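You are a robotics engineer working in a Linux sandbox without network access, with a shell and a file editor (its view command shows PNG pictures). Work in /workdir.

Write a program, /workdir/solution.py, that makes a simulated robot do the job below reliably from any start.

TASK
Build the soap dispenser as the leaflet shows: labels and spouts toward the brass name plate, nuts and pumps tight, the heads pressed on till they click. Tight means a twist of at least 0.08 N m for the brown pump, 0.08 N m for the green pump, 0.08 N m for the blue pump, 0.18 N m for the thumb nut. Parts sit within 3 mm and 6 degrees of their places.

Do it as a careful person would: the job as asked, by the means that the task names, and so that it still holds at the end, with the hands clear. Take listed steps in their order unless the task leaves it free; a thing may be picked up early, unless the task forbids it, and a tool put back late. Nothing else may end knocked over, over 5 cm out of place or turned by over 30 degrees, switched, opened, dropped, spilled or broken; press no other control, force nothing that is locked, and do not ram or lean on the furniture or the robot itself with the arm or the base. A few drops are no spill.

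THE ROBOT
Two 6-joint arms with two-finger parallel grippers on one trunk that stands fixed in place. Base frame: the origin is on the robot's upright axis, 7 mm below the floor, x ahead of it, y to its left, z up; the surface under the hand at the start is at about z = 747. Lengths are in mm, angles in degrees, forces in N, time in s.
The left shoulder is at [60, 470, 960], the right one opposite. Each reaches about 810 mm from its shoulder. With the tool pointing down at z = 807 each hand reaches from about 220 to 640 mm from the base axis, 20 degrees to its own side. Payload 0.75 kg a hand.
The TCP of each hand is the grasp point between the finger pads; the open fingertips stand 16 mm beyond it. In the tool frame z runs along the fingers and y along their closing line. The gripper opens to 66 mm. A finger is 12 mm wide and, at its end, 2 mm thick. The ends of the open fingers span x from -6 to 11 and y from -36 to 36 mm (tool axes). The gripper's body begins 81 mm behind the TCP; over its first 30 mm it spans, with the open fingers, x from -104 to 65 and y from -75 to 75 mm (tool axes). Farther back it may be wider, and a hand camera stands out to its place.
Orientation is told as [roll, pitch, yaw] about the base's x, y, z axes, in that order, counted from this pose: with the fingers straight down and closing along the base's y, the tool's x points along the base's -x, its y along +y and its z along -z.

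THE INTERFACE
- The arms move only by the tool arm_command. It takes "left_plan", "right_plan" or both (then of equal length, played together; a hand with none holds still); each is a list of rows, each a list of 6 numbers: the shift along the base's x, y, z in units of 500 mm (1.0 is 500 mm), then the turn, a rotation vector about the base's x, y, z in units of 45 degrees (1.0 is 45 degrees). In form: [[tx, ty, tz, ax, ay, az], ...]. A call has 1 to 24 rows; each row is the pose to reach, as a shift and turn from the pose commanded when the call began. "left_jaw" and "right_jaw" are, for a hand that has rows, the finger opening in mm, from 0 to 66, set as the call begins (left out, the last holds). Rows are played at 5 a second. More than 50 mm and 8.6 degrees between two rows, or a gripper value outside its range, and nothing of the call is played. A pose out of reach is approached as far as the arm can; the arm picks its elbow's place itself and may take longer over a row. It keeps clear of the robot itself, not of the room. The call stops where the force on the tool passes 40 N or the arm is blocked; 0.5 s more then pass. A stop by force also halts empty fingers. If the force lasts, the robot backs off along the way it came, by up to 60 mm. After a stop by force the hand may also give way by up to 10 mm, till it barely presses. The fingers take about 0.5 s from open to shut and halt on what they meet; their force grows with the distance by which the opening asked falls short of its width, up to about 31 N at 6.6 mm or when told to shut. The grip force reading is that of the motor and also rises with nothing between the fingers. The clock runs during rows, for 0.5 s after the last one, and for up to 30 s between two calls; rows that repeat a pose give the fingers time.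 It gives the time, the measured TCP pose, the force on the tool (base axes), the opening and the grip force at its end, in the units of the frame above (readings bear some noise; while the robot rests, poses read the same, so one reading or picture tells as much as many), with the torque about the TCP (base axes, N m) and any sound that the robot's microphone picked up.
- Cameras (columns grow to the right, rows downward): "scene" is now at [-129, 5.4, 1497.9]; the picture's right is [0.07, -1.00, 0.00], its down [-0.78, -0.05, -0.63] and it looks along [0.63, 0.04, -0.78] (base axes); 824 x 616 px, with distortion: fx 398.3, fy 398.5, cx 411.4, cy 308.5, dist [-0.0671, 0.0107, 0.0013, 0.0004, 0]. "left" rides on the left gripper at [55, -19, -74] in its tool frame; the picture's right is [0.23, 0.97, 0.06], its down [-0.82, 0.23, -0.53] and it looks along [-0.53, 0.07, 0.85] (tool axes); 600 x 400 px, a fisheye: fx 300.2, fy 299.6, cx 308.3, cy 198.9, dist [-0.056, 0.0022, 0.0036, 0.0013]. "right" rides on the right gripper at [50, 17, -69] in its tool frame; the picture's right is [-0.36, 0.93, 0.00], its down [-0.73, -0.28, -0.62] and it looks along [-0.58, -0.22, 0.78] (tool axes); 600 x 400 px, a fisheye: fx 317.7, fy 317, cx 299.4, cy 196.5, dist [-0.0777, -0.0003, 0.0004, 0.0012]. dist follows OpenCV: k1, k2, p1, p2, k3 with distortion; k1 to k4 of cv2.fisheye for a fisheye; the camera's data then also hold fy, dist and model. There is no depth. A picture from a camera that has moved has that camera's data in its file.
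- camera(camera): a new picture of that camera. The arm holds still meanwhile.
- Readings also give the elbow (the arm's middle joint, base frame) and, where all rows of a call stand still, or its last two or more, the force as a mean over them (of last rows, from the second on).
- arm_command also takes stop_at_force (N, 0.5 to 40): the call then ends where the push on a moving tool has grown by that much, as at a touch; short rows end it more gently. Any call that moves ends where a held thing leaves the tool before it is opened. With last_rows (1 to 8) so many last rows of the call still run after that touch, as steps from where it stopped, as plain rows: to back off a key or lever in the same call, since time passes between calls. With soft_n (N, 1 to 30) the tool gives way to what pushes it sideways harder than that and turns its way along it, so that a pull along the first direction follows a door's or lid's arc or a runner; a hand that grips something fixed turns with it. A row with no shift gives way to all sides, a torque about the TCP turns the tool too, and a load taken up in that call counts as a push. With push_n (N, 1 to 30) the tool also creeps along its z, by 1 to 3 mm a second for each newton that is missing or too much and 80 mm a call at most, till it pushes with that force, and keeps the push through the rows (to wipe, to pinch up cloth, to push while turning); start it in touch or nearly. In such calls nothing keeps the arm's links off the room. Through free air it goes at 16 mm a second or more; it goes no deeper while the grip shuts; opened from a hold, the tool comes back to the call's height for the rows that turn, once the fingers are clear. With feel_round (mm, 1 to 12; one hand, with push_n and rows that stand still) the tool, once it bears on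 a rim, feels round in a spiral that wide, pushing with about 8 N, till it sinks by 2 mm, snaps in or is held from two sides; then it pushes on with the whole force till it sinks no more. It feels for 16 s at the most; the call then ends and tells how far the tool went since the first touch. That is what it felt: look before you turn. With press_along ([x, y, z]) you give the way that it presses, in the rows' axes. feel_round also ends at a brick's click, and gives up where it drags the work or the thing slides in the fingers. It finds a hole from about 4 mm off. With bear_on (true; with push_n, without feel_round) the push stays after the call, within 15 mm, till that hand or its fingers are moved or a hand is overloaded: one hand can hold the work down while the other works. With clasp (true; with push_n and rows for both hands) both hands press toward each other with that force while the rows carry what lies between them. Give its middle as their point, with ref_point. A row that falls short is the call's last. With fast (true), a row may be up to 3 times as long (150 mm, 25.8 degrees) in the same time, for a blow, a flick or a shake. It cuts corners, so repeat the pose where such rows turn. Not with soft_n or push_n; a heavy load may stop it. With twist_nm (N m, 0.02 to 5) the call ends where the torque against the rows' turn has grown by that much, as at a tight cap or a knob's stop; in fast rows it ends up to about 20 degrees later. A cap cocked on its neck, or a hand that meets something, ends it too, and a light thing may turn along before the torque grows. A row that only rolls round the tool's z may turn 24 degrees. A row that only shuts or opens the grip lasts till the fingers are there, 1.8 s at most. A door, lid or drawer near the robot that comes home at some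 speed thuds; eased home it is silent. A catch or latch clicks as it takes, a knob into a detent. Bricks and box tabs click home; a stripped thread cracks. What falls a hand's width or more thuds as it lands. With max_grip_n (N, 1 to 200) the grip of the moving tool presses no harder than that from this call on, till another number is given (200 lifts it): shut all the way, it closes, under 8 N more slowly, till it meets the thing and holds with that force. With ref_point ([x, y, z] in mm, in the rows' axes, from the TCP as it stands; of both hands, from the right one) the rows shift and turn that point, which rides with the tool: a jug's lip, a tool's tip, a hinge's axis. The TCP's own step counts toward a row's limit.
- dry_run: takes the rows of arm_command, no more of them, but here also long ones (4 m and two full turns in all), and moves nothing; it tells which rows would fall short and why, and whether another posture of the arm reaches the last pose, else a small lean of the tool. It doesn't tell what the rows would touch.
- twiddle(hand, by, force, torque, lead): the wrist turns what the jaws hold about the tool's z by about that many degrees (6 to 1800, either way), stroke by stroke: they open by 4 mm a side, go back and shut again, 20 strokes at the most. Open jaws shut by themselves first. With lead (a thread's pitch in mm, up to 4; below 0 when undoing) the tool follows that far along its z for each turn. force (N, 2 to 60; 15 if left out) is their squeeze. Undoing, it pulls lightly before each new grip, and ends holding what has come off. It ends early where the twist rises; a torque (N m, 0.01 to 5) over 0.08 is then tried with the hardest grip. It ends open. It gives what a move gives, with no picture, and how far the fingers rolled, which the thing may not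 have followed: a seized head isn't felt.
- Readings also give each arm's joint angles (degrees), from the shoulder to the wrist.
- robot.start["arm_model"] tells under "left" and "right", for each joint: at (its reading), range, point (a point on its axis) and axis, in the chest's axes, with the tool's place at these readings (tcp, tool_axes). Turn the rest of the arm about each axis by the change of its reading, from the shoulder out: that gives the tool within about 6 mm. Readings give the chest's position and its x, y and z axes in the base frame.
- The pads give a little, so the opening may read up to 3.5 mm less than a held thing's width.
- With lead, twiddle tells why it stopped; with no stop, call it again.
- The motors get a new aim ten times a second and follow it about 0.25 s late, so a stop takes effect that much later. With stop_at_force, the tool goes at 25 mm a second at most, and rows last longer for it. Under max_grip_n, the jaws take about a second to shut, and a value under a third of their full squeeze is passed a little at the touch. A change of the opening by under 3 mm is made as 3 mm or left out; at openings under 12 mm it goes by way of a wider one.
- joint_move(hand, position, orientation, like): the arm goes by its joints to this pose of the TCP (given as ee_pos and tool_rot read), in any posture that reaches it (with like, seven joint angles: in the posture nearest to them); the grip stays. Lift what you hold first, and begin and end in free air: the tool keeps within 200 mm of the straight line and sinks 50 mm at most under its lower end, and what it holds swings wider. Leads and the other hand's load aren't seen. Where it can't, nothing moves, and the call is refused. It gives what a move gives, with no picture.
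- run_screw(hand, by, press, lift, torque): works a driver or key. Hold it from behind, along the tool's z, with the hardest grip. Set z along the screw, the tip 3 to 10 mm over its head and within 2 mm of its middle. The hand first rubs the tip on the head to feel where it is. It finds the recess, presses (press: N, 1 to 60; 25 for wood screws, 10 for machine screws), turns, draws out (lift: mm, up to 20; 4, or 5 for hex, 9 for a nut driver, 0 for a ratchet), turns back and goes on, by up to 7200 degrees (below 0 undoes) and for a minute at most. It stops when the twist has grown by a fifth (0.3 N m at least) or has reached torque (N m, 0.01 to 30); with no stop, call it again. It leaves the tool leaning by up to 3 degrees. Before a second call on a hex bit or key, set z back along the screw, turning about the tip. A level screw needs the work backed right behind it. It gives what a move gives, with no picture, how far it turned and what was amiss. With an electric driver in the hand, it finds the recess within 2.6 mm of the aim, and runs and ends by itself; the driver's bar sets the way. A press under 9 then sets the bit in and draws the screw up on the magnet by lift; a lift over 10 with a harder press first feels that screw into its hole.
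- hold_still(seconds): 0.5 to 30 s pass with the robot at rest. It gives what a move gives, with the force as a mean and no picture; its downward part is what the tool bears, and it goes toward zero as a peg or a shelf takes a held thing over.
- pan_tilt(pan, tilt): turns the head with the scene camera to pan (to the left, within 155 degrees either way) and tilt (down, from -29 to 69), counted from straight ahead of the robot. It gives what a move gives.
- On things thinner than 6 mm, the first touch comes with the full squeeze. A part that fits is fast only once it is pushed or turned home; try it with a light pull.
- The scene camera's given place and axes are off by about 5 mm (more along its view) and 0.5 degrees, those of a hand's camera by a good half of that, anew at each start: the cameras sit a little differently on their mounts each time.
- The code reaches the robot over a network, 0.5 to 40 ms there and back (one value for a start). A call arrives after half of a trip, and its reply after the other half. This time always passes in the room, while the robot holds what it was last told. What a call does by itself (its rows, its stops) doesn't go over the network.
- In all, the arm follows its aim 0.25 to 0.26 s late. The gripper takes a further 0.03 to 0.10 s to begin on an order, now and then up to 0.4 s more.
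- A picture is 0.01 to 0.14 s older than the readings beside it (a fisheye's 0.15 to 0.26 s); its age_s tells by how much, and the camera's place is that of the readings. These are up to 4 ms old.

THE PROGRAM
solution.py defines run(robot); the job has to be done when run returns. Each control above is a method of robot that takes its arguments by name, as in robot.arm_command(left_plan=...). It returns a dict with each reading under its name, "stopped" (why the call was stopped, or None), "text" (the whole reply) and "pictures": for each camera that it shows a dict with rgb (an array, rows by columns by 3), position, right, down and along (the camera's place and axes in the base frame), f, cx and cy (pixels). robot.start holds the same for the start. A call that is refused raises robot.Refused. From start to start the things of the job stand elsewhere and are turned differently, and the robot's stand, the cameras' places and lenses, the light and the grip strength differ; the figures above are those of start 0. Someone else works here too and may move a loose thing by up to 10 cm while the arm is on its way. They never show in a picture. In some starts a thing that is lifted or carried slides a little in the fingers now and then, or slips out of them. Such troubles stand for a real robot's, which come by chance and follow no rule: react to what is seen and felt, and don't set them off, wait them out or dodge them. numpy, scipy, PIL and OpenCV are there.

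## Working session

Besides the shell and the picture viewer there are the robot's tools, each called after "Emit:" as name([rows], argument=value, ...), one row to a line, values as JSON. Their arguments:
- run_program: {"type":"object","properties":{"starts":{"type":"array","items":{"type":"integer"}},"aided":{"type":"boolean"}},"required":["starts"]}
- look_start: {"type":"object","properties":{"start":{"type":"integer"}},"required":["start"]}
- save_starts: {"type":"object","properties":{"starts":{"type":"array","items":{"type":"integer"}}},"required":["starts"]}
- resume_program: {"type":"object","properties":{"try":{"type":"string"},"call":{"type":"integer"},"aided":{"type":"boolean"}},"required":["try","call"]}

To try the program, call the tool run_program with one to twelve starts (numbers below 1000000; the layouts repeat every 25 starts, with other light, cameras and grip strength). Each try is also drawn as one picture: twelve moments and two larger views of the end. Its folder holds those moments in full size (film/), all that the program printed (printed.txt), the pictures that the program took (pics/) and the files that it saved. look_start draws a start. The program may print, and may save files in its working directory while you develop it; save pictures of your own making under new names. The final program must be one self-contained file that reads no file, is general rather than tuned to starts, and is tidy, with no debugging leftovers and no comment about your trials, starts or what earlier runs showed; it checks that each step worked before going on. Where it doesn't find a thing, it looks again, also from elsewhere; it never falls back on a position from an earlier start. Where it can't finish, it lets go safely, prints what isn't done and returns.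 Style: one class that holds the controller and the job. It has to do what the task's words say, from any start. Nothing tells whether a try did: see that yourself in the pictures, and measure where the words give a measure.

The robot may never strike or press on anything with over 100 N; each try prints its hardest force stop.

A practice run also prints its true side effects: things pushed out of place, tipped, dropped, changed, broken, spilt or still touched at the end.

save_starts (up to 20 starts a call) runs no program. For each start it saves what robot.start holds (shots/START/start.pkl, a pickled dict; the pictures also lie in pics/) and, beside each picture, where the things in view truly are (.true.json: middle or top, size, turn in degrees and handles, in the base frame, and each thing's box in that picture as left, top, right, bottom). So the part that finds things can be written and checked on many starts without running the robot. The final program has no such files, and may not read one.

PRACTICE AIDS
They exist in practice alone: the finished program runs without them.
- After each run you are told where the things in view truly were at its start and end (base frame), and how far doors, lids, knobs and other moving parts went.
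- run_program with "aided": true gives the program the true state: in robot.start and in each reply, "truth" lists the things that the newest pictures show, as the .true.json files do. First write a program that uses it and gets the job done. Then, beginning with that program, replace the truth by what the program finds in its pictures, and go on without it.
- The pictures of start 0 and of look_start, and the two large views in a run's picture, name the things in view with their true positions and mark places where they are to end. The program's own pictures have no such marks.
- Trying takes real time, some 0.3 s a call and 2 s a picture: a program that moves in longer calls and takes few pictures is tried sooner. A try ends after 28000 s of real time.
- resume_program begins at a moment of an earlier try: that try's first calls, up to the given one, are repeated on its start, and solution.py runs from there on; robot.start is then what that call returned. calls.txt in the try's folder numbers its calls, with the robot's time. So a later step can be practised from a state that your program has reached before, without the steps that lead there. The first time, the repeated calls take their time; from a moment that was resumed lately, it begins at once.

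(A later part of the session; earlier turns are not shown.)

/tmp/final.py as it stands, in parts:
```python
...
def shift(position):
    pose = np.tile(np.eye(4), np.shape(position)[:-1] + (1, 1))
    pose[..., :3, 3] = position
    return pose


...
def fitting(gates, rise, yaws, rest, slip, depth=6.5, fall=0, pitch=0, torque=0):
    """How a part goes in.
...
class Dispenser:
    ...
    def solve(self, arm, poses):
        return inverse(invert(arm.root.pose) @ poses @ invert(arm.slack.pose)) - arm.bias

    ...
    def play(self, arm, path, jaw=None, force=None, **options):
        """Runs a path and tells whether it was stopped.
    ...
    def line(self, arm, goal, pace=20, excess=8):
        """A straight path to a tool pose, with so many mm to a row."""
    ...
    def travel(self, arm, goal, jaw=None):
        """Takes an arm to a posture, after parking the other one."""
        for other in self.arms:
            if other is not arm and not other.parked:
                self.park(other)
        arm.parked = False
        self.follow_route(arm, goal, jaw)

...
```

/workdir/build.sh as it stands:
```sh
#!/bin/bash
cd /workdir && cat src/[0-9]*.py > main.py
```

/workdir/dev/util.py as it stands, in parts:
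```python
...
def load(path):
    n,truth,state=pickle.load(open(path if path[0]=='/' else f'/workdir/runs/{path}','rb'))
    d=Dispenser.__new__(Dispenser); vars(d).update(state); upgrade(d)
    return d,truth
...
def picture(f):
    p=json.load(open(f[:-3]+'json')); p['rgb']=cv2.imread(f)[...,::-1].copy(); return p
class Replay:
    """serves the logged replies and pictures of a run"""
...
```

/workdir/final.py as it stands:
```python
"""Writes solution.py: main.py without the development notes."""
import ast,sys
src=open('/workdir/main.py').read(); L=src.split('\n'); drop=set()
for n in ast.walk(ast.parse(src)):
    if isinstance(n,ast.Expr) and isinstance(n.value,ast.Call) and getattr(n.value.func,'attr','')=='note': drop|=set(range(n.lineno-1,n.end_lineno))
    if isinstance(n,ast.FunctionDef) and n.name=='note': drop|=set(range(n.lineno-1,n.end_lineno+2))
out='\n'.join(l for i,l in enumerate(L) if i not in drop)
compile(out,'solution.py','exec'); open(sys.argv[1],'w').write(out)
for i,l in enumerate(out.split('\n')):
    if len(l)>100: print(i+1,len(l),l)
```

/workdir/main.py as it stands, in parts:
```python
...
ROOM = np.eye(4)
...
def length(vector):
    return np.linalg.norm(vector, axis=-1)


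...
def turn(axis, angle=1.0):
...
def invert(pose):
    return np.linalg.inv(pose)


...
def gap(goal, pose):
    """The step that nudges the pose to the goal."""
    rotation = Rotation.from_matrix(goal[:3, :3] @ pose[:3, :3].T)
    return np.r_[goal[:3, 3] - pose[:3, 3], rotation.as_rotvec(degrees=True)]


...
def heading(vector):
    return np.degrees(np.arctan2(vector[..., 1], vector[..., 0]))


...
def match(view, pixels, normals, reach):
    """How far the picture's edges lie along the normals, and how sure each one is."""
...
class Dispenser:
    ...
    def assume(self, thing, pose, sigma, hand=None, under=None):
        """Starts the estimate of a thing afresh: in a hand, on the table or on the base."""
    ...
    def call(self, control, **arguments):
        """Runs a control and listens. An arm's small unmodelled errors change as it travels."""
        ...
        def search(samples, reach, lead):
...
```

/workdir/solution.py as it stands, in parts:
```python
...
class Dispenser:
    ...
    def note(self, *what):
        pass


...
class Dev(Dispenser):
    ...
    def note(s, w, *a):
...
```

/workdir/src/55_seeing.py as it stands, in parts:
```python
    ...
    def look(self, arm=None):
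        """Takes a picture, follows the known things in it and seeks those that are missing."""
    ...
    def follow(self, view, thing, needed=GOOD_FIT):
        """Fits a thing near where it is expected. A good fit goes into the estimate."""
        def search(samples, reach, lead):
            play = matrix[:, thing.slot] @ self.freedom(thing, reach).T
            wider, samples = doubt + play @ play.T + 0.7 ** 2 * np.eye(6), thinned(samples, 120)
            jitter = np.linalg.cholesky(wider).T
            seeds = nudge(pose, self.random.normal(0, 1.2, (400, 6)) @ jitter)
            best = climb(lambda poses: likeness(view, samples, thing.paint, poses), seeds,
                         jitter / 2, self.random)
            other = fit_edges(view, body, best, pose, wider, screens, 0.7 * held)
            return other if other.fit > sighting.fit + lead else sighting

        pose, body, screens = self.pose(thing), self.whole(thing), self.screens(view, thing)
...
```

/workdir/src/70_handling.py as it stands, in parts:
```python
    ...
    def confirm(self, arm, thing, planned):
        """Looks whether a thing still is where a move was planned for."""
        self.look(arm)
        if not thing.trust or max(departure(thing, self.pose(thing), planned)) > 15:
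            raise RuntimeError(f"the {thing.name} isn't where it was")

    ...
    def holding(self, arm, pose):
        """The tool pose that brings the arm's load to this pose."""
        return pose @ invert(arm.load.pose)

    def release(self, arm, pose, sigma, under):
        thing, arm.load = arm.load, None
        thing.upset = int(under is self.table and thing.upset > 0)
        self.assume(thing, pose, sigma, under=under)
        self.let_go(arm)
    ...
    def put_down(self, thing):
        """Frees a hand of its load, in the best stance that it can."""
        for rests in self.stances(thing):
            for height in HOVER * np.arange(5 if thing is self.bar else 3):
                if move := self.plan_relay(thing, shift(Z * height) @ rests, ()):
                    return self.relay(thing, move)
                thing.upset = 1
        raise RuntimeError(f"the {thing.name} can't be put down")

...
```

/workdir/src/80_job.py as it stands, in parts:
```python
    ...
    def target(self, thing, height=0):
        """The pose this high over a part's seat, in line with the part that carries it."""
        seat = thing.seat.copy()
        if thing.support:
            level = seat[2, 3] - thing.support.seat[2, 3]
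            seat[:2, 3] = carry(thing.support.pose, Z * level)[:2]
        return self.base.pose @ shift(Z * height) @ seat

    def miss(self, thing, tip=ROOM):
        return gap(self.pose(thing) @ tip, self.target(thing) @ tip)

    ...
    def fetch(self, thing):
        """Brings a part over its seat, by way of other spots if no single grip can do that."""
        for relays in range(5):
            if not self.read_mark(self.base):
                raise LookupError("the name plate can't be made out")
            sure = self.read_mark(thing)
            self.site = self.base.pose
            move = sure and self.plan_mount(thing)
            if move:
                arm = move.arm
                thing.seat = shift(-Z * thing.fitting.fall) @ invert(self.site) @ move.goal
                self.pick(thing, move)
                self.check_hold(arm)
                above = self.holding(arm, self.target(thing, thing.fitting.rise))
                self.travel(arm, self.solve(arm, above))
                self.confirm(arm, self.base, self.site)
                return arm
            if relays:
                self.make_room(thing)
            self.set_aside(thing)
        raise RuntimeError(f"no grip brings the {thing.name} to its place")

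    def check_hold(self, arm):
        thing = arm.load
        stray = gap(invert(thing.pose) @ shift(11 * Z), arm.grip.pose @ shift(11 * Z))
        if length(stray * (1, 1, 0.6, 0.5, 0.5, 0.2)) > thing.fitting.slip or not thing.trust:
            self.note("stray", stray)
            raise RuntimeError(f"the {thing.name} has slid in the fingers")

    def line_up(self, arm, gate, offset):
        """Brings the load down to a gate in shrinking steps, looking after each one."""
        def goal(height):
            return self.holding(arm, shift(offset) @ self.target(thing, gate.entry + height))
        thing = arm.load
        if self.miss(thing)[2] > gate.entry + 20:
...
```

View /workdir/v/a.png

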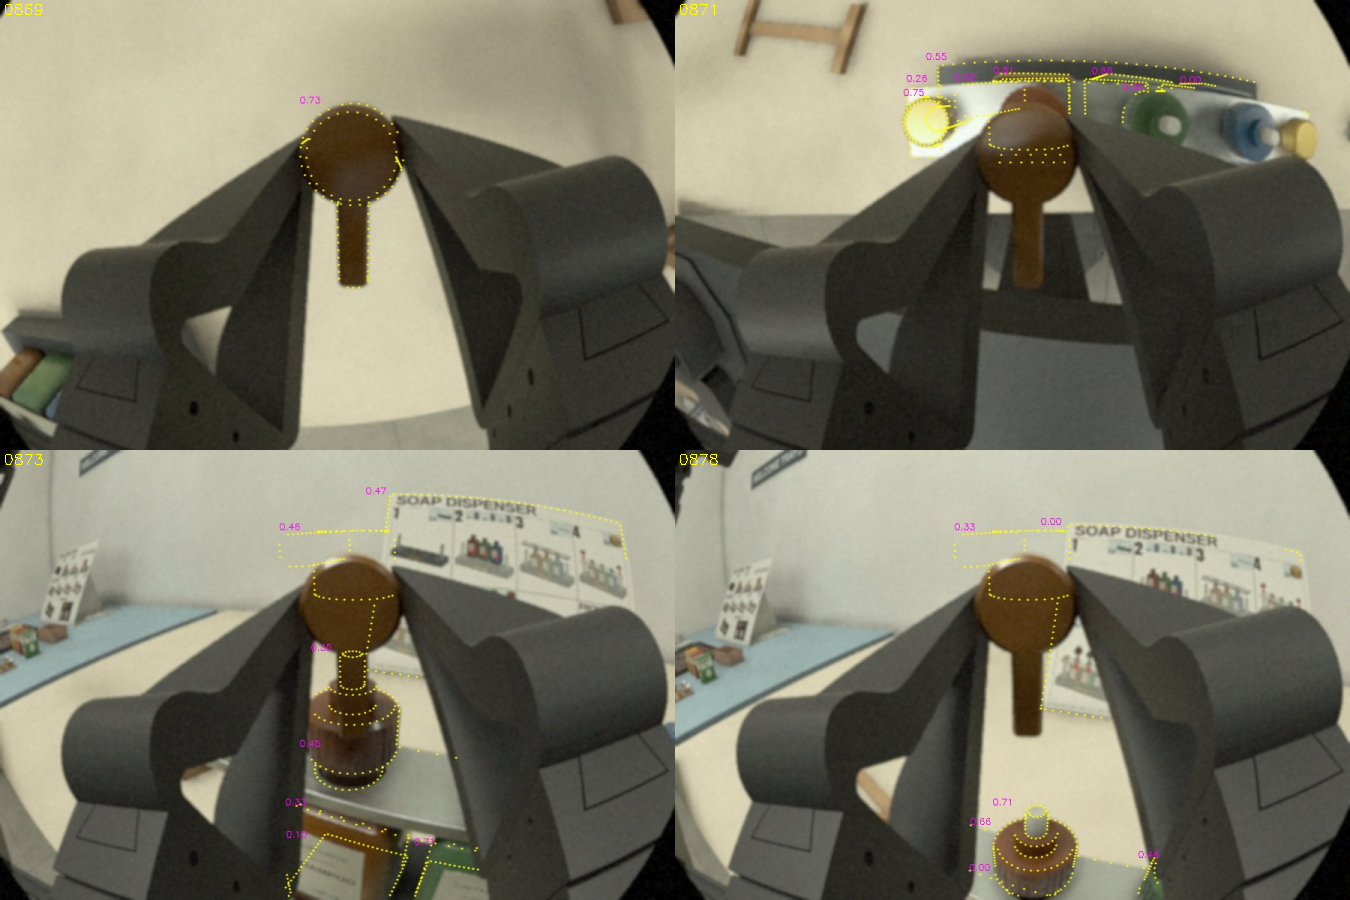

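```bash
cd /workdir && export OMP_NUM_THREADS=1; sed -n 88,103p src/80_job.py; grep -n "def strain" -B8 -A8 src/*.py | cut -d- -f3- | head -30; grep -n "head=" -A2 src/40_hand.py src/50_state.py; python - <<'E'
import re,glob,numpy as np
for f in sorted(glob.glob('/workdir/runs/04[3-9]_*/dev.txt')+glob.glob('/workdir/runs/0[56]*/dev.txt')):
    L=open(f).read().split('\n')
    for i,l in enumerate(L):
        m=re.match(r'\[(\d+)\] slid (.*) ([\d.]+)$',l)
        if m and float(m[3])>25:
            w=m[2].split(); s={'brown':'r','green':'g','blue':'b','first':'1','second':'2'}.get(w[0],'')+{'bottle':'B','pump':'P','head':'H','nut':'N','stand':'st','bar':'bar'}[w[-1]]+':'
            fits=[re.search(s+r'\??(\d+)',x) for x in L[i:i+60] if re.match(r'\[\d+\] (left|right) ',x)][:4]
            j=[x for x in L[i:i+3] if 'jump' in x]
            print(f.split('/')[-2],m[1],s,m[3],[int(x[1]) if x else None for x in fits],np.round([float(v) for v in j[0].split('[')[2].strip('] ').split()[1:]]).astype(int) if j else '')
E
grep -c "can't reach" runs/0[56]*/dev.txt runs/0[56]*/printed.txt | grep -v ":0"; grep -c "can't be put down" runs/0[456]*/dev.txt runs/0[56]*/printed.txt | grep -v ":0"; grep "jump blue head" runs/063_start240/dev.txt | cut -c1-110
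```

```text
            self.clear_way(drag.track)
            if not drag.step.any():
                return
            self.slide(drag)
        raise RuntimeError("the base doesn't come within reach")

    # Mounting a part

    def target(self, thing, height=0):
        """The pose this high over a part's seat, in line with the part that carries it."""
        seat = thing.seat.copy()
        if thing.support:
            level = seat[2, 3] - thing.support.seat[2, 3]
            seat[:2, 3] = carry(thing.support.pose, Z * level)[:2]
        return self.base.pose @ shift(Z * height) @ seat


def clearance(solids, points):
    """The distance of each point from the nearest solid."""
    flat = np.c_[points.reshape(-1, 3), np.ones(points.size // 3)].T.astype(np.float32)
    planes = np.swapaxes(solids, 0, 1).astype(np.float32)
    return reduce(np.maximum, (side @ flat for side in planes)).min(0).reshape(points.shape[:-1])


src/40_hand.py:35:def strain(joints):
    """How awkward a posture is; endless beyond the joints' limits."""
    nearness = np.exp(np.minimum(np.maximum(LOWEST - joints, joints - HIGHEST), 0) / 7)
    cost = nearness.sum(-1) + (joints[..., 3] / 100) ** 2 + (joints[..., 5] / 400) ** 2
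    return np.where(headroom(joints) < 0, np.inf, cost)


def grips(width, yaws, tilts, z, x=(0,), y=(0,), cost=0, leans=(0,), play=14, leeway=4,
          final=False):
src/40_hand.py:77:    head=grips(25, across(30, 90), UPRIGHT[2:], [9], final=True)
src/40_hand.py-78-    + grips(25, across(50, 90), TILTS, [10, 13])
src/40_hand.py-79-    + grips(48, (-14, 14, 166, 194), TILTS, [15, 12], y=[-11.5], cost=2)
--
src/40_hand.py:84:               bar=[(x, 0, 3, 48) for x in (-110, 0, 110)], head=[(0, 0, 10, 30), (0, -30, 15, 14)],
src/40_hand.py-85-               pump=[(0, 0, 9, 36), (0, 0, -45, 17), (0, 0, -88, 17),
src/40_hand.py-86-                     *[(x, y, 9, 20) for x, y, _ in 13 * circle(8)]])
--
src/40_hand.py:98:             nut=turn(Y, (0, 90)), head=turn(Y, (0, 90, 90, 180)) @ turn(Z, (0, 14, 166, 0)))
src/40_hand.py-99-TWINS = dict(base=turn(Z, (0, 180)), stand=turn(Z, (0, 180)), bottle=turn(Z, ROUND[::9]),
src/40_hand.py-100-             nut=np.array([ROOM, shift(16 * Z) @ turn(X, 180)]))
--
src/40_hand.py:137:    head=fitting([(10.5, 0.6, 0, 0)], 55, [0], 5, 5, 4))
043_start69 337 bar: 34.1 [53, 51, 49, 42] [ 10 -11 -11 -69 -67   0]
045_start115 394 1N: 52.7 [69, 70, 84, 77] 
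063_start246 871 rH: 94.5 [63, 46, 42, 33] [  0   0  -7 -27  83 -16]
runs/057_start196/dev.txt:1
runs/058_start194/dev.txt:1
runs/060_start219/dev.txt:1
runs/060_start234/dev.txt:1
runs/063_start240/dev.txt:11
runs/063_start247/dev.txt:1
runs/054_start166/printed.txt:1
runs/056_start187/printed.txt:1
runs/059_start204/printed.txt:1
runs/061_start238/printed.txt:1
runs/061_start240/printed.txt:1
runs/063_start246/dev.txt:13
runs/056_start184/printed.txt:14
[975]   jump blue head [145.36  -1.14   1.04   1.19   1.6    2.77 -10.41]
[1004]   jump blue head [81.29  0.02  0.19  1.06  2.21  0.38 -7.68]
[1045]   jump blue head [114.57   0.06   0.29   0.88   2.31   0.36  -9.26]
[1076]   jump blue head [138.81  -0.08   2.25   1.11   3.54   1.12 -10.04]
[1120]   jump blue head [130.05   0.41  -0.24   0.34  -0.08  -1.28  -9.99]
[1147]   jump blue head [105.38  -0.25   0.8    1.49   1.47   1.12  -8.85]
[1209]   jump blue head [145.08  -0.54  -1.2    0.89  -2.89   0.61 -10.35]
[1258]   jump blue head [148.58  -0.57   1.32   1.36   2.41   2.15 -10.5 ]
[1289]   jump blue head [140.39  -0.1    1.25   0.87   3.14   1.24 -10.24]
[1334]   jump blue head [137.21  -0.34   0.59   0.53   1.15   1.16 -10.13]
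[1361]   jump blue head [70.47  0.5   0.86  0.32  3.19 -1.15 -7.27]
[1400]   jump blue head [25.1  -0.11 -0.26  0.47 -0.38  0.88 -3.47]
```

```bash
cd /workdir && export OMP_NUM_THREADS=1 && cat > dev/t97.py <<'E'
from util import *
run='063_start246'; log={l[0]:l for l in pickle.load(open(f'/workdir/runs/{run}/log.pkl','rb'))}
r=Replay(run); pics=dict(zip([n for n in log if log[n][1]=='camera'],r.pics))
class F:
    def __init__(s,n): s.n=n
    def camera(s,camera): return dict(log[s.n][3],pictures={camera:picture(pics[s.n])})
    def arm_command(s,**k): return log[s.n-1][3]
for seed in range(8):
    d,_=load(f'{run}/rH.pkl'); d.random=np.random.default_rng(seed); a=d.arms[1]; h=d.heads[0]
    a.grip=load(f'{run}/trouble873.pkl')[0].arms[1].grip
    d.assume(h,invert(a.grip.pose),(0.8, 0.3, 0.8, 0.7, 1, 0.7),hand=a); a.load,a.sighted=h,None; out=[]
    for n in (869,871,873,876):
        d.robot=F(n); d.call('arm_command'); d.look(a); out.append((round(h.fit,2),round(length(gap(a.grip.pose@h.pose,ROOM)))))
    print(np.array(out).ravel())
h.pose=invert(a.grip.pose)@turn(Z,-10); d.mishaps=2; print(gap(d.holding(a,d.target(h)),d.target(h)@a.grip.pose))
E
(cd dev; python t97.py); ./e <<'E'
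sub('src/55_seeing.py','''            return other if other.fit > sighting.fit + lead else sighting
''','''            lead += held * max(length(gap(other.pose, pose)) - 20, 0) / 200
            return other if other.fit > sighting.fit + lead else sighting
''')
sub('src/55_seeing.py','''        """Fits a thing near where it is expected. A good fit goes into the estimate."""''','''        """Fits a thing near where it is expected. A good fit goes into the estimate.

        The farther a load seems to have slid in the fingers, the better it has to fit there.
        """''')
sub('src/70_handling.py','''        """Frees a hand of its load, in the best stance that it can."""''','''        """Frees a hand of its load, in the best stance that it can.

        If there is none, the load is sought afresh from where it was gripped.
        """''')
sub('src/70_handling.py','''        raise RuntimeError(f"the {thing.name} can't be put down")''','''        thing.pose = invert(thing.hand.grip.pose)
        raise RuntimeError(f"the {thing.name} can't be put down")''')
sub('src/70_handling.py','''        """The tool pose that brings the arm's load to this pose."""
''','''        """The tool pose that brings the arm's load to this pose.

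        After repeated mishaps, a head's spin in the fingers is left to be taken out on its stem.
        """
        if arm.load.kind == "head" and self.mishaps > 1:
            pose = pose @ turn(Z, heading((arm.grip.pose @ arm.load.pose)[:3, 0]))
''')
sub('src/80_job.py','''                self.confirm(arm, self.base, self.site)
''','''                self.confirm(arm, self.base, self.site)
                self.check_hold(arm)
''')
E
./build.sh; (cd dev; python t97.py); grep -n "holding(" src/*.py; grep -n "def relay" -A26 src/70_handling.py
```

```text
[  0.72   2.     0.61 101.     0.51  92.     0.58  92.  ]
[ 0.74  2.    0.66 91.    0.36 91.    0.44 91.  ]
[0.72 2.   0.49 2.   0.59 7.   0.74 3.  ]
[  0.72   2.     0.61 102.     0.43 102.     0.43 102.  ]
[ 0.72  2.    0.49  2.    0.7  44.    0.64 44.  ]
[0.72 2.   0.49 2.   0.57 2.   0.69 2.  ]
[ 0.74  2.    0.62 90.    0.49 90.    0.44 90.  ]
[ 0.72  2.    0.63 91.    0.46 91.    0.35 91.  ]
[ 0.46 -1.08  0.   -0.06  0.   10.  ]
[0.72 2.   0.49 2.   0.57 2.   0.69 2.  ]
[0.74 2.   0.5  2.   0.56 2.   0.71 2.  ]
[0.72 2.   0.49 2.   0.59 7.   0.74 3.  ]
[0.72 2.   0.49 2.   0.57 2.   0.72 2.  ]
[0.72 2.   0.49 2.   0.57 2.   0.69 2.  ]
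[0.72 2.   0.49 2.   0.57 2.   0.69 2.  ]
[ 0.74  2.    0.5   2.    0.6  20.    0.7   3.  ]
[0.72 2.   0.49 2.   0.59 7.   0.73 3.  ]
[ 0.  0.  0. -0. -0. -0.]
src/70_handling.py:235:    def holding(self, arm, pose):
src/70_handling.py:260:        self.travel(arm, self.solve(arm, self.holding(arm, shift(shifts[-1]) @ move.goal)))
src/70_handling.py:262:        self.settle(arm, self.holding(arm, shift(shifts[1]) @ move.goal), 2)
src/70_handling.py:263:        self.play(arm, self.line(arm, self.holding(arm, shift(-Z) @ move.goal), 3))
src/80_job.py:125:                above = self.holding(arm, self.target(thing, thing.fitting.rise))
src/80_job.py:145:            return self.holding(arm, shift(offset) @ self.target(thing, gate.entry + height))
src/80_job.py:162:        goal = self.holding(arm, shift(offset) @ self.target(arm.load, height))
255:    def relay(self, thing, move):
256-        """Carries a thing to another place on the table."""
257-        arm, shifts = move.arm, move.way_out.shifts
258-        if not thing.hand:
259-            self.pick(thing, move)
260-        self.travel(arm, self.solve(arm, self.holding(arm, shift(shifts[-1]) @ move.goal)))
261-        self.look(arm)
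262-        self.settle(arm, self.holding(arm, shift(shifts[1]) @ move.goal), 2)
263-        self.play(arm, self.line(arm, self.holding(arm, shift(-Z) @ move.goal), 3))
264-        self.push(arm, arm.joints, 0)
265-        self.jaw(arm, self.opening(arm) + 4)
266-        thing.trust = 0
267-        self.release(arm, self.landing(thing, move.goal), (3, 3, 0.3, 0.2, 0.2, 5), self.table)
268-
269-    def pull(self, thing, move):
270-        """Drags a thing along the table, as hard as that takes."""
271-        arm, aim = move.arm, move.goal @ invert(self.grasp(thing, move))
272-        ahead = unit(gap(aim, self.tool(arm))[:3] * (1, 1, 0))
273-        for force in range(5 * (thing is self.base), 22, 4):
274-            if gap(aim, self.tool(arm))[:3] @ ahead > 4:
275-                self.play(arm, self.line(arm, aim, 5) + give(arm.joints, force * ahead))
276-        self.push(arm, arm.joints, 0)
277-        thing.pose, thing.trust = shift(gap(self.tool(arm), aim)[:3] * (1, 1, 0)) @ move.goal, 0
278-        self.loosen(thing, (4, 4, 0, 0, 0, 3))
279-        arm.haven = self.tool(arm)[:3, 3] + move.way_out.shifts[-1]
280-        self.let_go(arm)
281-
```

```bash
cd /workdir && export OMP_NUM_THREADS=1 && ./e <<'E'
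sub('src/70_handling.py','''        """The tool pose that brings the arm's load to this pose.

        After repeated mishaps, a head's spin in the fingers is left to be taken out on its stem.
        """
        if arm.load.kind == "head" and self.mishaps > 1:
            pose = pose @ turn(Z, heading((arm.grip.pose @ arm.load.pose)[:3, 0]))
''','''        """The tool pose that brings the arm's load to this pose."""
''')
sub('src/80_job.py','''    def miss(self, thing, tip=ROOM):''','''    def offering(self, arm, height, offset=0 * Z):
        """The tool pose that holds the arm's load this high over its seat.

        After repeated mishaps, a head's spin in the fingers is left to be taken out on its stem.
        """
        pose = shift(offset) @ self.target(arm.load, height)
        if arm.load.kind == "head" and self.mishaps > 1:
            pose = pose @ turn(Z, heading((arm.grip.pose @ arm.load.pose)[:3, 0]))
        return self.holding(arm, pose)

    def miss(self, thing, tip=ROOM):''')
sub('src/80_job.py','''                above = self.holding(arm, self.target(thing, thing.fitting.rise))
                self.travel(arm, self.solve(arm, above))
''','''                self.travel(arm, self.solve(arm, self.offering(arm, thing.fitting.rise)))
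''')
sub('src/80_job.py','''        def goal(height):
            return self.holding(arm, shift(offset) @ self.target(thing, gate.entry + height))
''','''        def goal(height):
            return self.offering(arm, gate.entry + height, offset)
''')
sub('src/80_job.py','''        goal = self.holding(arm, shift(offset) @ self.target(arm.load, height))
        return self.play(arm, self.line(arm, goal, 2))''','''        return self.play(arm, self.line(arm, self.offering(arm, height, offset), 2))''')
sub('dev/t97.py','d.holding(a,d.target(h))','d.offering(a,0)')
sub('dev/t97.py','range(8)','range(1)')
E
./build.sh; (cd dev; python t97.py); python final.py solution.py; cp solution.py keep/solution_064.py; rm -rf keep/src_064; cp -r src keep/src_064; diff keep/solution_061.py solution.py; python -c "import solution"; cat dry.sh; grep -c "note(" solution.py; grep -l "straighten" runs/0[56]*/dev.txt | wc -l
```

```text
[0.72 2.   0.49 2.   0.57 2.   0.69 2.  ]
[ 0.  0.  0. -0. -0.  0.]
698c698,699
<     A hole is told by being darker.
---
>     A hole is told by being darker. A close-up counts no more than a fair view, since a sheen
>     on a plain face can pass for a label.
711c712,714
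<     area = footprint(mark, carry(invert(pose), view.pose[:3, 3])).sum() * view.focal.prod()
---
>     eye = carry(invert(pose), view.pose[:3, 3])
>     head_on = np.sum(mark[:, 6] / length(eye - mark[:, :3]) ** 2)
>     area = footprint(mark, eye).sum() * min(view.focal.prod(), 1500 / head_on)
1213c1216,1219
<         """Fits a thing near where it is expected. A good fit goes into the estimate."""
---
>         """Fits a thing near where it is expected. A good fit goes into the estimate.
> 
>         The farther a load seems to have slid in the fingers, the better it has to fit there.
>         """
1221a1228
>             lead += held * max(length(gap(other.pose, pose)) - 20, 0) / 200
1298c1305,1306
<         if sighting.fit > GOOD_FIT and thing.mark and (thing.upset or not thing.round):
---
>         undecided = thing.upset if thing.round else not thing.hand
>         if sighting.fit > GOOD_FIT and thing.mark and undecided:
1930c1938,1941
<         """Frees a hand of its load, in the best stance that it can."""
---
>         """Frees a hand of its load, in the best stance that it can.
> 
>         If there is none, the load is sought afresh from where it was gripped.
>         """
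1935a1947
>         thing.pose = invert(thing.hand.grip.pose)
2068a2081,2090
>     def offering(self, arm, height, offset=0 * Z):
>         """The tool pose that holds the arm's load this high over its seat.
> 
>         After repeated mishaps, a head's spin in the fingers is left to be taken out on its stem.
>         """
>         pose = shift(offset) @ self.target(arm.load, height)
>         if arm.load.kind == "head" and self.mishaps > 1:
>             pose = pose @ turn(Z, heading((arm.grip.pose @ arm.load.pose)[:3, 0]))
>         return self.holding(arm, pose)
> 
2090,2091c2112
<                 above = self.holding(arm, self.target(thing, thing.fitting.rise))
<                 self.travel(arm, self.solve(arm, above))
---
>                 self.travel(arm, self.solve(arm, self.offering(arm, thing.fitting.rise)))
2092a2114
>                 self.check_hold(arm)
2108c2130
<             return self.holding(arm, shift(offset) @ self.target(thing, gate.entry + height))
---
>             return self.offering(arm, gate.entry + height, offset)
2124,2125c2146
<         goal = self.holding(arm, shift(offset) @ self.target(arm.load, height))
<         return self.play(arm, self.line(arm, goal, 2))
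---
>         return self.play(arm, self.line(arm, self.offering(arm, height, offset), 2))
2193a2215,2216
>         elif thing.kind == "bottle":
>             self.read_mark(thing)
2199a2223
>         thing.votes = np.clip(thing.votes, 0, 150)  # a label has to show anew on the base
2262a2287
>             self.glide(arm, shift(10 * Z) @ self.tool(arm))
2299c2324,2327
<         """Whether a mounted part is still there. The more looks fail, the better one must fit."""
---
>         """Whether a thing is still there; if not, it counts as missing from now on.
> 
>         The more looks fail, the better one must fit.
>         """
2323a2352
>         self.present(self.base)
#!/bin/bash
cd /workdir; ./build.sh; export OMP_NUM_THREADS=1 OPENBLAS_NUM_THREADS=1
python dev/dry.py ${1:-0} $(seq 0 2 24) > /tmp/a.txt 2>&1 &  python dev/dry.py ${1:-0} $(seq 1 2 24) > /tmp/b.txt 2>&1; wait; cat /tmp/a.txt /tmp/b.txt | sort -n > /tmp/dry.txt
0
0
```

Emit:
run_program(starts=[251,252,253,254,255,256,257,258,259,260])

```text
start 251: the program ran to its end; ended at 1776 s after 1158 calls; force stops 0; side effects: none; picture: runs/064_start251/film.png
truly, at the start (base frame, mm): dispenser base middle [466.0, 64.0, 806.0], turned -70.0 degrees; brown bottle middle [481.0, 271.0, 806.0], turned 21.0 degrees; green bottle middle [567.0, 325.0, 806.0], turned -4.0 degrees; blue bottle middle [404.0, 238.0, 806.0], turned -84.0 degrees; lock bar middle [429.0, 439.0, 762.0], turned -128.0 degrees; brown pump middle [387.0, -229.0, 761.0], turned -54.0 degrees; brown pump head middle [568.0, -76.0, 755.0], turned -70.0 degrees; green pump middle [674.0, -150.0, 760.0], turned -59.0 degrees; green pump head middle [568.0, 152.0, 755.0], turned -30.0 degrees; blue pump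 middle [487.0, -336.0, 761.0], turned -50.0 degrees; blue pump head middle [671.0, 77.0, 755.0], turned -10.0 degrees; thumb nut middle [601.0, 67.0, 753.0], turned -65.0 degrees; thumb nut middle [325.0, 10.0, 753.0], turned -88.0 degrees; pump stand middle [616.0, -226.0, 800.0], turned -88.0 degrees
truly, at the end (base frame, mm): dispenser base middle [346.0, 34.0, 806.0], turned -66.0 degrees; brown bottle middle [321.0, 91.0, 818.0], turned -66.0 degrees; green bottle middle [347.0, 34.0, 818.0], turned -68.0 degrees; blue bottle middle [371.0, -22.0, 818.0], turned -68.0 degrees; lock bar middle [346.0, 35.0, 855.0], turned -66.0 degrees; brown pump middle [321.0, 91.0, 834.0], turned -134.0 degrees; brown pump head middle [311.0, 87.0, 901.0], turned -67.0 degrees; green pump middle [347.0, 34.0, 834.0], turned -162.0 degrees; green pump head middle [336.0, 30.0, 901.0], turned -67.0 degrees; blue pump middle [371.0, -22.0, 834.0], turned -68.0 degrees; blue pump head middle [361.0, -27.0, 901.0], turned -66.0 degrees; thumb nut middle [300.0, 141.0, 866.0], turned -1.0 degrees; thumb nut middle [393.0, -72.0, 866.0], turned -178.0 degrees; bar rest middle [425.0, 436.0, 752.0], turned -114.0 degrees
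The dispenser is built.

start 252: the program ran to its end; ended at 1941 s after 1215 calls; force stops 0; side effects: none; picture: runs/064_start252/film.png
truly, at the start (base frame, mm): dispenser base middle [396.0, 54.0, 802.0], turned 172.0 degrees; brown bottle middle [643.0, 50.0, 802.0], turned -112.0 degrees; green bottle middle [574.0, 253.0, 802.0], turned -53.0 degrees; blue bottle middle [630.0, 445.0, 802.0], turned 14.0 degrees; lock bar middle [276.0, 311.0, 758.0], turned -104.0 degrees; brown pump middle [620.0, -64.0, 757.0], turned -165.0 degrees; brown pump head middle [361.0, -94.0, 751.0], turned -59.0 degrees; green pump middle [369.0, -188.0, 757.0], turned -122.0 degrees; green pump head middle [449.0, -111.0, 751.0], turned -173.0 degrees; blue pump middle [701.0, -313.0, 757.0], turned 113.0 degrees; blue pump head middle [514.0, -198.0, 751.0], turned 94.0 degrees; thumb nut middle [425.0, -367.0, 749.0], turned 139.0 degrees; thumb nut middle [504.0, -310.0, 749.0], turned -92.0 degrees; bar rest middle [275.0, 308.0, 748.0], turned -83.0 degrees; pump stand middle [638.0, -287.0, 796.0], turned -86.0 degrees
truly, at the end (base frame, mm): dispenser base middle [389.0, 101.0, 802.0], turned -165.0 degrees; brown bottle middle [449.0, 117.0, 814.0], turned -166.0 degrees; green bottle middle [390.0, 101.0, 814.0], turned -165.0 degrees; blue bottle middle [329.0, 86.0, 814.0], turned -166.0 degrees; lock bar middle [390.0, 100.0, 851.0], turned 15.0 degrees; brown pump middle [449.0, 117.0, 830.0], turned -109.0 degrees; brown pump head middle [446.0, 129.0, 897.0], turned -165.0 degrees; green pump middle [390.0, 101.0, 830.0], turned -85.0 degrees; green pump head middle [387.0, 112.0, 897.0], turned -166.0 degrees; blue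 pump middle [329.0, 86.0, 830.0], turned -33.0 degrees; blue pump head middle [326.0, 97.0, 897.0], turned -165.0 degrees; thumb nut middle [277.0, 72.0, 862.0], turned 1.0 degrees; thumb nut middle [501.0, 131.0, 862.0], turned -158.0 degrees; bar rest middle [275.0, 308.0, 748.0], turned -83.0 degrees
Trouble: the lock bar won't go in
The dispenser is built.

start 253: the program ran to its end; ended at 1745 s after 1096 calls; force stops 0; side effects: none; picture: runs/064_start253/film.png
truly, at the start (base frame, mm): dispenser base middle [519.0, 157.0, 792.0], turned -46.0 degrees; brown bottle middle [613.0, 536.0, 792.0], turned -20.0 degrees; green bottle middle [311.0, 187.0, 792.0], turned -31.0 degrees; blue bottle middle [364.0, 337.0, 792.0], turned -178.0 degrees; lock bar middle [281.0, 422.0, 748.0], turned 86.0 degrees; brown pump middle [415.0, -75.0, 747.0], turned -147.0 degrees; brown pump head middle [358.0, -180.0, 741.0], turned 175.0 degrees; green pump middle [351.0, 39.0, 747.0], turned -152.0 degrees; green pump head middle [289.0, -70.0, 741.0], turned 157.0 degrees; blue pump middle [602.0, -246.0, 747.0], turned 154.0 degrees; blue pump head middle [320.0, -287.0, 741.0], turned 40.0 degrees; thumb nut middle [518.0, -378.0, 739.0], turned -156.0 degrees; thumb nut middle [300.0, 102.0, 739.0], turned -160.0 degrees; bar rest middle [283.0, 416.0, 738.0], turned -87.0 degrees; leaflet middle [742.0, 252.0, 864.0], turned -85.0 degrees; pump stand middle [538.0, -112.0, 786.0], turned -117.0 degrees
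truly, at the end (base frame, mm): dispenser base middle [460.0, 244.0, 792.0], turned -77.0 degrees; brown bottle middle [446.0, 304.0, 804.0], turned -79.0 degrees; green bottle middle [460.0, 244.0, 804.0], turned -79.0 degrees; blue bottle middle [474.0, 183.0, 804.0], turned -79.0 degrees; lock bar middle [461.0, 244.0, 842.0], turned -77.0 degrees; brown pump middle [446.0, 304.0, 821.0], turned 177.0 degrees; brown pump head middle [435.0, 301.0, 887.0], turned -77.0 degrees; green pump middle [460.0, 244.0, 821.0], turned -92.0 degrees; green pump head middle [449.0, 241.0, 887.0], turned -77.0 degrees; blue pump middle [474.0, 183.0, 821.0], turned 135.0 degrees; blue pump head middle [463.0, 180.0, 888.0], turned -76.0 degrees; thumb nut middle [486.0, 131.0, 853.0], turned 173.0 degrees; thumb nut middle [434.0, 357.0, 853.0], turned -165.0 degrees; bar rest middle [283.0, 416.0, 738.0], turned -87.0 degrees
The dispenser is built.

start 254: the program ran to its end; ended at 1669 s after 1057 calls; force stops 0; side effects: none; picture: runs/064_start254/film.png
truly, at the start (base frame, mm): dispenser base middle [355.0, 68.0, 809.0], turned 6.0 degrees; brown bottle middle [396.0, 344.0, 809.0], turned 18.0 degrees; green bottle middle [338.0, 438.0, 809.0], turned -62.0 degrees; blue bottle middle [497.0, 348.0, 809.0], turned 143.0 degrees; lock bar middle [317.0, 257.0, 765.0], turned 113.0 degrees; brown pump middle [601.0, -203.0, 764.0], turned -94.0 degrees; brown pump head middle [372.0, -318.0, 758.0], turned 83.0 degrees; green pump middle [350.0, -43.0, 764.0], turned 161.0 degrees; green pump head middle [480.0, -380.0, 758.0], turned -99.0 degrees; blue pump middle [466.0, -285.0, 764.0], turned -7.0 degrees; blue pump head middle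 [552.0, -56.0, 758.0], turned -166.0 degrees; thumb nut middle [346.0, -174.0, 756.0], turned 49.0 degrees; thumb nut middle [228.0, 199.0, 756.0], turned 70.0 degrees; pump stand middle [550.0, -161.0, 803.0], turned -32.0 degrees; bar rest middle [321.0, 256.0, 755.0], turned -83.0 degrees
truly, at the end (base frame, mm): dispenser base middle [346.0, 53.0, 809.0], turned 14.0 degrees; brown bottle middle [285.0, 37.0, 821.0], turned 13.0 degrees; green bottle middle [346.0, 53.0, 821.0], turned 12.0 degrees; blue bottle middle [406.0, 68.0, 821.0], turned 12.0 degrees; lock bar middle [347.0, 53.0, 858.0], turned -166.0 degrees; brown pump middle [285.0, 37.0, 837.0], turned -120.0 degrees; brown pump head middle [288.0, 26.0, 904.0], turned 15.0 degrees; green pump middle [346.0, 53.0, 837.0], turned -10.0 degrees; green pump head middle [349.0, 41.0, 904.0], turned 14.0 degrees; blue pump middle [406.0, 68.0, 837.0], turned -98.0 degrees; blue pump head middle [409.0, 56.0, 904.0], turned 14.0 degrees; thumb nut middle [233.0, 24.0, 869.0], turned 51.0 degrees; thumb nut middle [458.0, 81.0, 869.0], turned -150.0 degrees; bar rest middle [321.0, 256.0, 755.0], turned -83.0 degrees
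Trouble: the brown pump isn't where it was
The dispenser is built.

start 255: the program ran to its end; ended at 1696 s after 1078 calls; force stops 0; side effects: none; picture: runs/064_start255/film.png
truly, at the start (base frame, mm): dispenser base middle [439.0, 4.0, 792.0], turned -100.0 degrees; brown bottle middle [477.0, 389.0, 792.0], turned -15.0 degrees; green bottle middle [529.0, 202.0, 792.0], turned -147.0 degrees; blue bottle middle [680.0, 416.0, 792.0], turned -132.0 degrees; lock bar middle [341.0, 364.0, 748.0], turned 96.0 degrees; brown pump middle [422.0, -394.0, 747.0], turned 180.0 degrees; brown pump head middle [243.0, -340.0, 741.0], turned -173.0 degrees; green pump middle [566.0, -340.0, 747.0], turned 75.0 degrees; green pump head middle [535.0, 10.0, 741.0], turned -142.0 degrees; blue pump middle [525.0, -379.0, 747.0], turned -32.0 degrees; blue pump head middle [289.0, -126.0, 741.0], turned 42.0 degrees; thumb nut middle [285.0, 60.0, 739.0], turned 15.0 degrees; thumb nut middle [600.0, 81.0, 739.0], turned -177.0 degrees; pump stand middle [444.0, -298.0, 786.0], turned -70.0 degrees; bar rest middle [341.0, 359.0, 738.0], turned -84.0 degrees
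truly, at the end (base frame, mm): dispenser base middle [362.0, 29.0, 792.0], turned -104.0 degrees; brown bottle middle [377.0, 90.0, 804.0], turned -105.0 degrees; green bottle middle [362.0, 30.0, 804.0], turned -106.0 degrees; blue bottle middle [346.0, -30.0, 804.0], turned -106.0 degrees; lock bar middle [361.0, 29.0, 842.0], turned 75.0 degrees; brown pump middle [377.0, 90.0, 821.0], turned 152.0 degrees; brown pump head middle [365.0, 93.0, 887.0], turned -104.0 degrees; green pump middle [362.0, 30.0, 821.0], turned 9.0 degrees; green pump head middle [350.0, 33.0, 887.0], turned -104.0 degrees; blue pump middle [346.0, -30.0, 821.0], turned -22.0 degrees; blue pump head middle [334.0, -28.0, 887.0], turned -104.0 degrees; thumb nut middle [391.0, 142.0, 853.0], turned -14.0 degrees; thumb nut middle [333.0, -83.0, 853.0], turned -151.0 degrees; bar rest middle [341.0, 359.0, 738.0], turned -84.0 degrees; pump stand middle [451.0, -298.0, 786.0], turned -70.0 degrees
Trouble: the green bottle isn't where it was
Trouble: the blue pump isn't where it was
The dispenser is built.

start 256: the program ran to its end; ended at 2096 s after 1376 calls; force stops 0; side effects: none; picture: runs/064_start256/film.png
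truly, at the start (base frame, mm): dispenser base middle [461.0, 60.0, 801.0], turned -96.0 degrees; brown bottle middle [456.0, 309.0, 801.0], turned 151.0 degrees; green bottle middle [269.0, 164.0, 801.0], turned 140.0 degrees; blue bottle middle [307.0, 82.0, 801.0], turned 139.0 degrees; lock bar middle [328.0, 327.0, 757.0], turned -81.0 degrees; brown pump middle [518.0, -288.0, 756.0], turned -145.0 degrees; brown pump head middle [309.0, -74.0, 750.0], turned -147.0 degrees; green pump middle [257.0, -247.0, 756.0], turned 118.0 degrees; green pump head middle [439.0, -117.0, 750.0], turned -166.0 degrees; blue pump middle [661.0, -320.0, 756.0], turned -136.0 degrees; blue pump head middle [377.0, -298.0, 750.0], turned 12.0 degrees; thumb nut middle [280.0, 12.0, 748.0], turned 90.0 degrees; thumb nut middle [347.0, -161.0, 748.0], turned -51.0 degrees; pump stand middle [561.0, -273.0, 795.0], turned -66.0 degrees; bar rest middle [323.0, 324.0, 747.0], turned -91.0 degrees
truly, at the end (base frame, mm): dispenser base middle [413.0, 130.0, 801.0], turned -121.0 degrees; brown bottle middle [445.0, 183.0, 813.0], turned -122.0 degrees; green bottle middle [413.0, 130.0, 813.0], turned -123.0 degrees; blue bottle middle [381.0, 77.0, 813.0], turned -123.0 degrees; lock bar middle [413.0, 130.0, 851.0], turned -121.0 degrees; brown pump middle [445.0, 183.0, 830.0], turned 126.0 degrees; brown pump head middle [435.0, 189.0, 897.0], turned -120.0 degrees; green pump middle [413.0, 130.0, 830.0], turned -38.0 degrees; green pump head middle [403.0, 136.0, 897.0], turned -121.0 degrees; blue pump middle [381.0, 77.0, 830.0], turned -87.0 degrees; blue pump head middle [371.0, 83.0, 897.0], turned -120.0 degrees; thumb nut middle [473.0, 229.0, 862.0], turned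 -159.0 degrees; thumb nut middle [353.0, 31.0, 862.0], turned -156.0 degrees; bar rest middle [323.0, 324.0, 747.0], turned -91.0 degrees
Trouble: the green pump won't go in
Trouble: the green pump won't go in
Trouble: the right hand has come down on something
Trouble: the right hand has come down on something
The dispenser is built.

start 257: the program ran to its end; ended at 1752 s after 1048 calls; force stops 0; side effects: none; picture: runs/064_start257/film.png
truly, at the start (base frame, mm): dispenser base middle [543.0, -98.0, 791.0], turned 120.0 degrees; brown bottle middle [291.0, -90.0, 791.0], turned -151.0 degrees; green bottle middle [584.0, 334.0, 791.0], turned -74.0 degrees; blue bottle middle [486.0, 326.0, 791.0], turned 19.0 degrees; lock bar middle [302.0, 187.0, 747.0], turned 101.0 degrees; brown pump middle [273.0, -302.0, 746.0], turned 83.0 degrees; brown pump head middle [436.0, -288.0, 740.0], turned -137.0 degrees; green pump middle [501.0, -266.0, 746.0], turned 43.0 degrees; green pump head middle [390.0, -566.0, 740.0], turned -55.0 degrees; blue pump middle [315.0, -257.0, 746.0], turned -113.0 degrees; blue pump head middle [329.0, -532.0, 740.0], turned 90.0 degrees; thumb nut middle [370.0, -81.0, 738.0], turned 75.0 degrees; thumb nut middle [371.0, -242.0, 738.0], turned 6.0 degrees; bar rest middle [303.0, 182.0, 737.0], turned -77.0 degrees; pump stand middle [541.0, -446.0, 785.0], turned -39.0 degrees
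truly, at the end (base frame, mm): dispenser base middle [434.0, -135.0, 791.0], turned 132.0 degrees; brown bottle middle [476.0, -181.0, 803.0], turned 131.0 degrees; green bottle middle [434.0, -135.0, 803.0], turned 130.0 degrees; blue bottle middle [392.0, -89.0, 803.0], turned 130.0 degrees; lock bar middle [433.0, -134.0, 841.0], turned -48.0 degrees; brown pump middle [476.0, -181.0, 820.0], turned -28.0 degrees; brown pump head middle [484.0, -173.0, 886.0], turned 132.0 degrees; green pump middle [434.0, -135.0, 820.0], turned 175.0 degrees; green pump head middle [443.0, -127.0, 886.0], turned 133.0 degrees; blue pump middle [392.0, -89.0, 820.0], turned -56.0 degrees; blue pump head middle [401.0, -81.0, 886.0], turned 133.0 degrees; thumb nut middle [512.0, -221.0, 852.0], turned -168.0 degrees; thumb nut middle [356.0, -49.0, 852.0], turned 52.0 degrees; pump stand middle [541.0, -446.0, 785.0], turned -39.0 degrees; coffee spoon middle [257.0, 782.0, 747.0], turned -86.0 degrees; green tea carton middle [370.0, 815.0, 764.0], turned -82.0 degrees
The dispenser is built.

start 258: the program ran to its end; ended at 1779 s after 1056 calls; force stops 0; side effects: none; picture: runs/064_start258/film.png
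truly, at the start (base frame, mm): dispenser base middle [486.0, -59.0, 810.0], turned 64.0 degrees; brown bottle middle [493.0, 192.0, 811.0], turned -149.0 degrees; green bottle middle [553.0, 468.0, 811.0], turned -26.0 degrees; blue bottle middle [453.0, 457.0, 811.0], turned -110.0 degrees; lock bar middle [295.0, 250.0, 767.0], turned -104.0 degrees; brown pump middle [428.0, -510.0, 766.0], turned 134.0 degrees; brown pump head middle [344.0, -127.0, 760.0], turned 28.0 degrees; green pump middle [500.0, -500.0, 766.0], turned -14.0 degrees; green pump head middle [367.0, -303.0, 760.0], turned -107.0 degrees; blue pump middle [620.0, -461.0, 766.0], turned 69.0 degrees; blue pump head middle [276.0, -22.0, 760.0], turned 125.0 degrees; thumb nut middle [313.0, -389.0, 758.0], turned -168.0 degrees; thumb nut middle [333.0, -208.0, 758.0], turned -26.0 degrees; pump stand middle [521.0, -355.0, 805.0], turned -68.0 degrees; bar rest middle [299.0, 251.0, 757.0], turned -117.0 degrees
truly, at the end (base frame, mm): dispenser base middle [411.0, 122.0, 810.0], turned 54.0 degrees; brown bottle middle [375.0, 72.0, 823.0], turned 53.0 degrees; green bottle middle [411.0, 122.0, 823.0], turned 52.0 degrees; blue bottle middle [447.0, 173.0, 823.0], turned 52.0 degrees; lock bar middle [412.0, 122.0, 860.0], turned 54.0 degrees; brown pump middle [375.0, 72.0, 839.0], turned -108.0 degrees; brown pump head middle [385.0, 65.0, 906.0], turned 55.0 degrees; green pump middle [411.0, 122.0, 839.0], turned -155.0 degrees; green pump head middle [421.0, 115.0, 906.0], turned 54.0 degrees; blue pump middle [447.0, 173.0, 839.0], turned -21.0 degrees; blue pump head middle [457.0, 166.0, 906.0], turned 55.0 degrees; thumb nut middle [479.0, 216.0, 871.0], turned 163.0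 degrees; thumb nut middle [344.0, 28.0, 871.0], turned 46.0 degrees; pump stand middle [521.0, -355.0, 805.0], turned -68.0 degrees; bar rest middle [299.0, 251.0, 757.0], turned -117.0 degrees; coffee spoon middle [274.0, 861.0, 766.0], turned -87.0 degrees
The dispenser is built.

start 259: the program ran to its end; ended at 1630 s after 991 calls; force stops 0; side effects: none; picture: runs/064_start259/film.png
truly, at the start (base frame, mm): dispenser base middle [459.0, 173.0, 806.0], turned 160.0 degrees; brown bottle middle [530.0, 461.0, 806.0], turned 79.0 degrees; green bottle middle [373.0, 319.0, 806.0], turned 58.0 degrees; blue bottle middle [469.0, 302.0, 806.0], turned 97.0 degrees; lock bar middle [277.0, 366.0, 762.0], turned 80.0 degrees; brown pump middle [344.0, 89.0, 761.0], turned -59.0 degrees; brown pump head middle [263.0, -306.0, 755.0], turned -68.0 degrees; green pump middle [447.0, -381.0, 761.0], turned -81.0 degrees; green pump head middle [309.0, -15.0, 755.0], turned 52.0 degrees; blue pump middle [549.0, 22.0, 761.0], turned -146.0 degrees; blue pump head middle [297.0, -98.0, 755.0], turned -127.0 degrees; thumb nut middle [404.0, -70.0, 753.0], turned 137.0 degrees; thumb nut middle [230.0, 161.0, 753.0], turned 24.0 degrees; pump stand middle [544.0, -248.0, 800.0], turned -34.0 degrees; bar rest middle [281.0, 368.0, 752.0], turned -104.0 degrees
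truly, at the end (base frame, mm): dispenser base middle [418.0, 184.0, 806.0], turned -166.0 degrees; brown bottle middle [478.0, 199.0, 818.0], turned -167.0 degrees; green bottle middle [418.0, 184.0, 818.0], turned -168.0 degrees; blue bottle middle [358.0, 169.0, 818.0], turned -168.0 degrees; lock bar middle [419.0, 183.0, 855.0], turned 14.0 degrees; brown pump middle [478.0, 199.0, 834.0], turned -35.0 degrees; brown pump head middle [475.0, 211.0, 901.0], turned -166.0 degrees; green pump middle [418.0, 184.0, 834.0], turned -98.0 degrees; green pump head middle [415.0, 195.0, 901.0], turned -166.0 degrees; blue pump middle [358.0, 169.0, 834.0], turned -12.0 degrees; blue pump head middle [355.0, 180.0, 901.0], turned -166.0 degrees; thumb nut middle [306.0, 156.0, 866.0], turned -44.0 degrees; thumb nut middle [531.0, 212.0, 866.0], turned -172.0 degrees; bar rest middle [281.0, 368.0, 752.0], turned -104.0 degrees
Trouble: the blue pump isn't where it was
The dispenser is built.

start 260: the program ran to its end; ended at 1598 s after 977 calls; force stops 0; side effects: none; picture: runs/064_start260/film.png
truly, at the start (base frame, mm): dispenser base middle [439.0, -3.0, 798.0], turned -114.0 degrees; brown bottle middle [325.0, 539.0, 798.0], turned 49.0 degrees; green bottle middle [428.0, 308.0, 798.0], turned -149.0 degrees; blue bottle middle [527.0, 260.0, 798.0], turned -101.0 degrees; lock bar middle [237.0, 299.0, 754.0], turned -79.0 degrees; brown pump middle [603.0, 152.0, 753.0], turned -128.0 degrees; brown pump head middle [468.0, -281.0, 747.0], turned -4.0 degrees; green pump middle [457.0, -175.0, 753.0], turned 39.0 degrees; green pump head middle [423.0, -373.0, 747.0], turned 156.0 degrees; blue pump middle [356.0,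 -284.0, 753.0], turned 80.0 degrees; blue pump head middle [577.0, 5.0, 747.0], turned -160.0 degrees; thumb nut middle [568.0, -114.0, 745.0], turned -45.0 degrees; thumb nut middle [310.0, -127.0, 745.0], turned -13.0 degrees; pump stand middle [605.0, -283.0, 792.0], turned -105.0 degrees; bar rest middle [238.0, 304.0, 744.0], turned -73.0 degrees; leaflet middle [765.0, 104.0, 870.0], turned -76.0 degrees
truly, at the end (base frame, mm): dispenser base middle [375.0, 66.0, 798.0], turned -115.0 degrees; brown bottle middle [401.0, 122.0, 810.0], turned -117.0 degrees; green bottle middle [375.0, 67.0, 810.0], turned -116.0 degrees; blue bottle middle [348.0, 10.0, 810.0], turned -117.0 degrees; lock bar middle [376.0, 66.0, 847.0], turned 65.0 degrees; brown pump middle [401.0, 122.0, 826.0], turned 47.0 degrees; brown pump head middle [391.0, 127.0, 894.0], turned -114.0 degrees; green pump middle [375.0, 67.0, 826.0], turned -169.0 degrees; green pump head middle [364.0, 72.0, 893.0], turned -115.0 degrees; blue pump middle [348.0, 10.0, 826.0], turned -44.0 degrees; blue pump head middle [338.0, 15.0, 893.0], turned -115.0 degrees; thumb nut middle [424.0, 171.0, 858.0], turned -34.0 degrees; thumb nut middle [325.0, -39.0, 858.0], turned 38.0 degrees; bar rest middle [238.0, 304.0, 744.0], turned -73.0 degrees
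Trouble: the green pump isn't where it was
Trouble: the right hand can't reach its goal
The dispenser is built.
```

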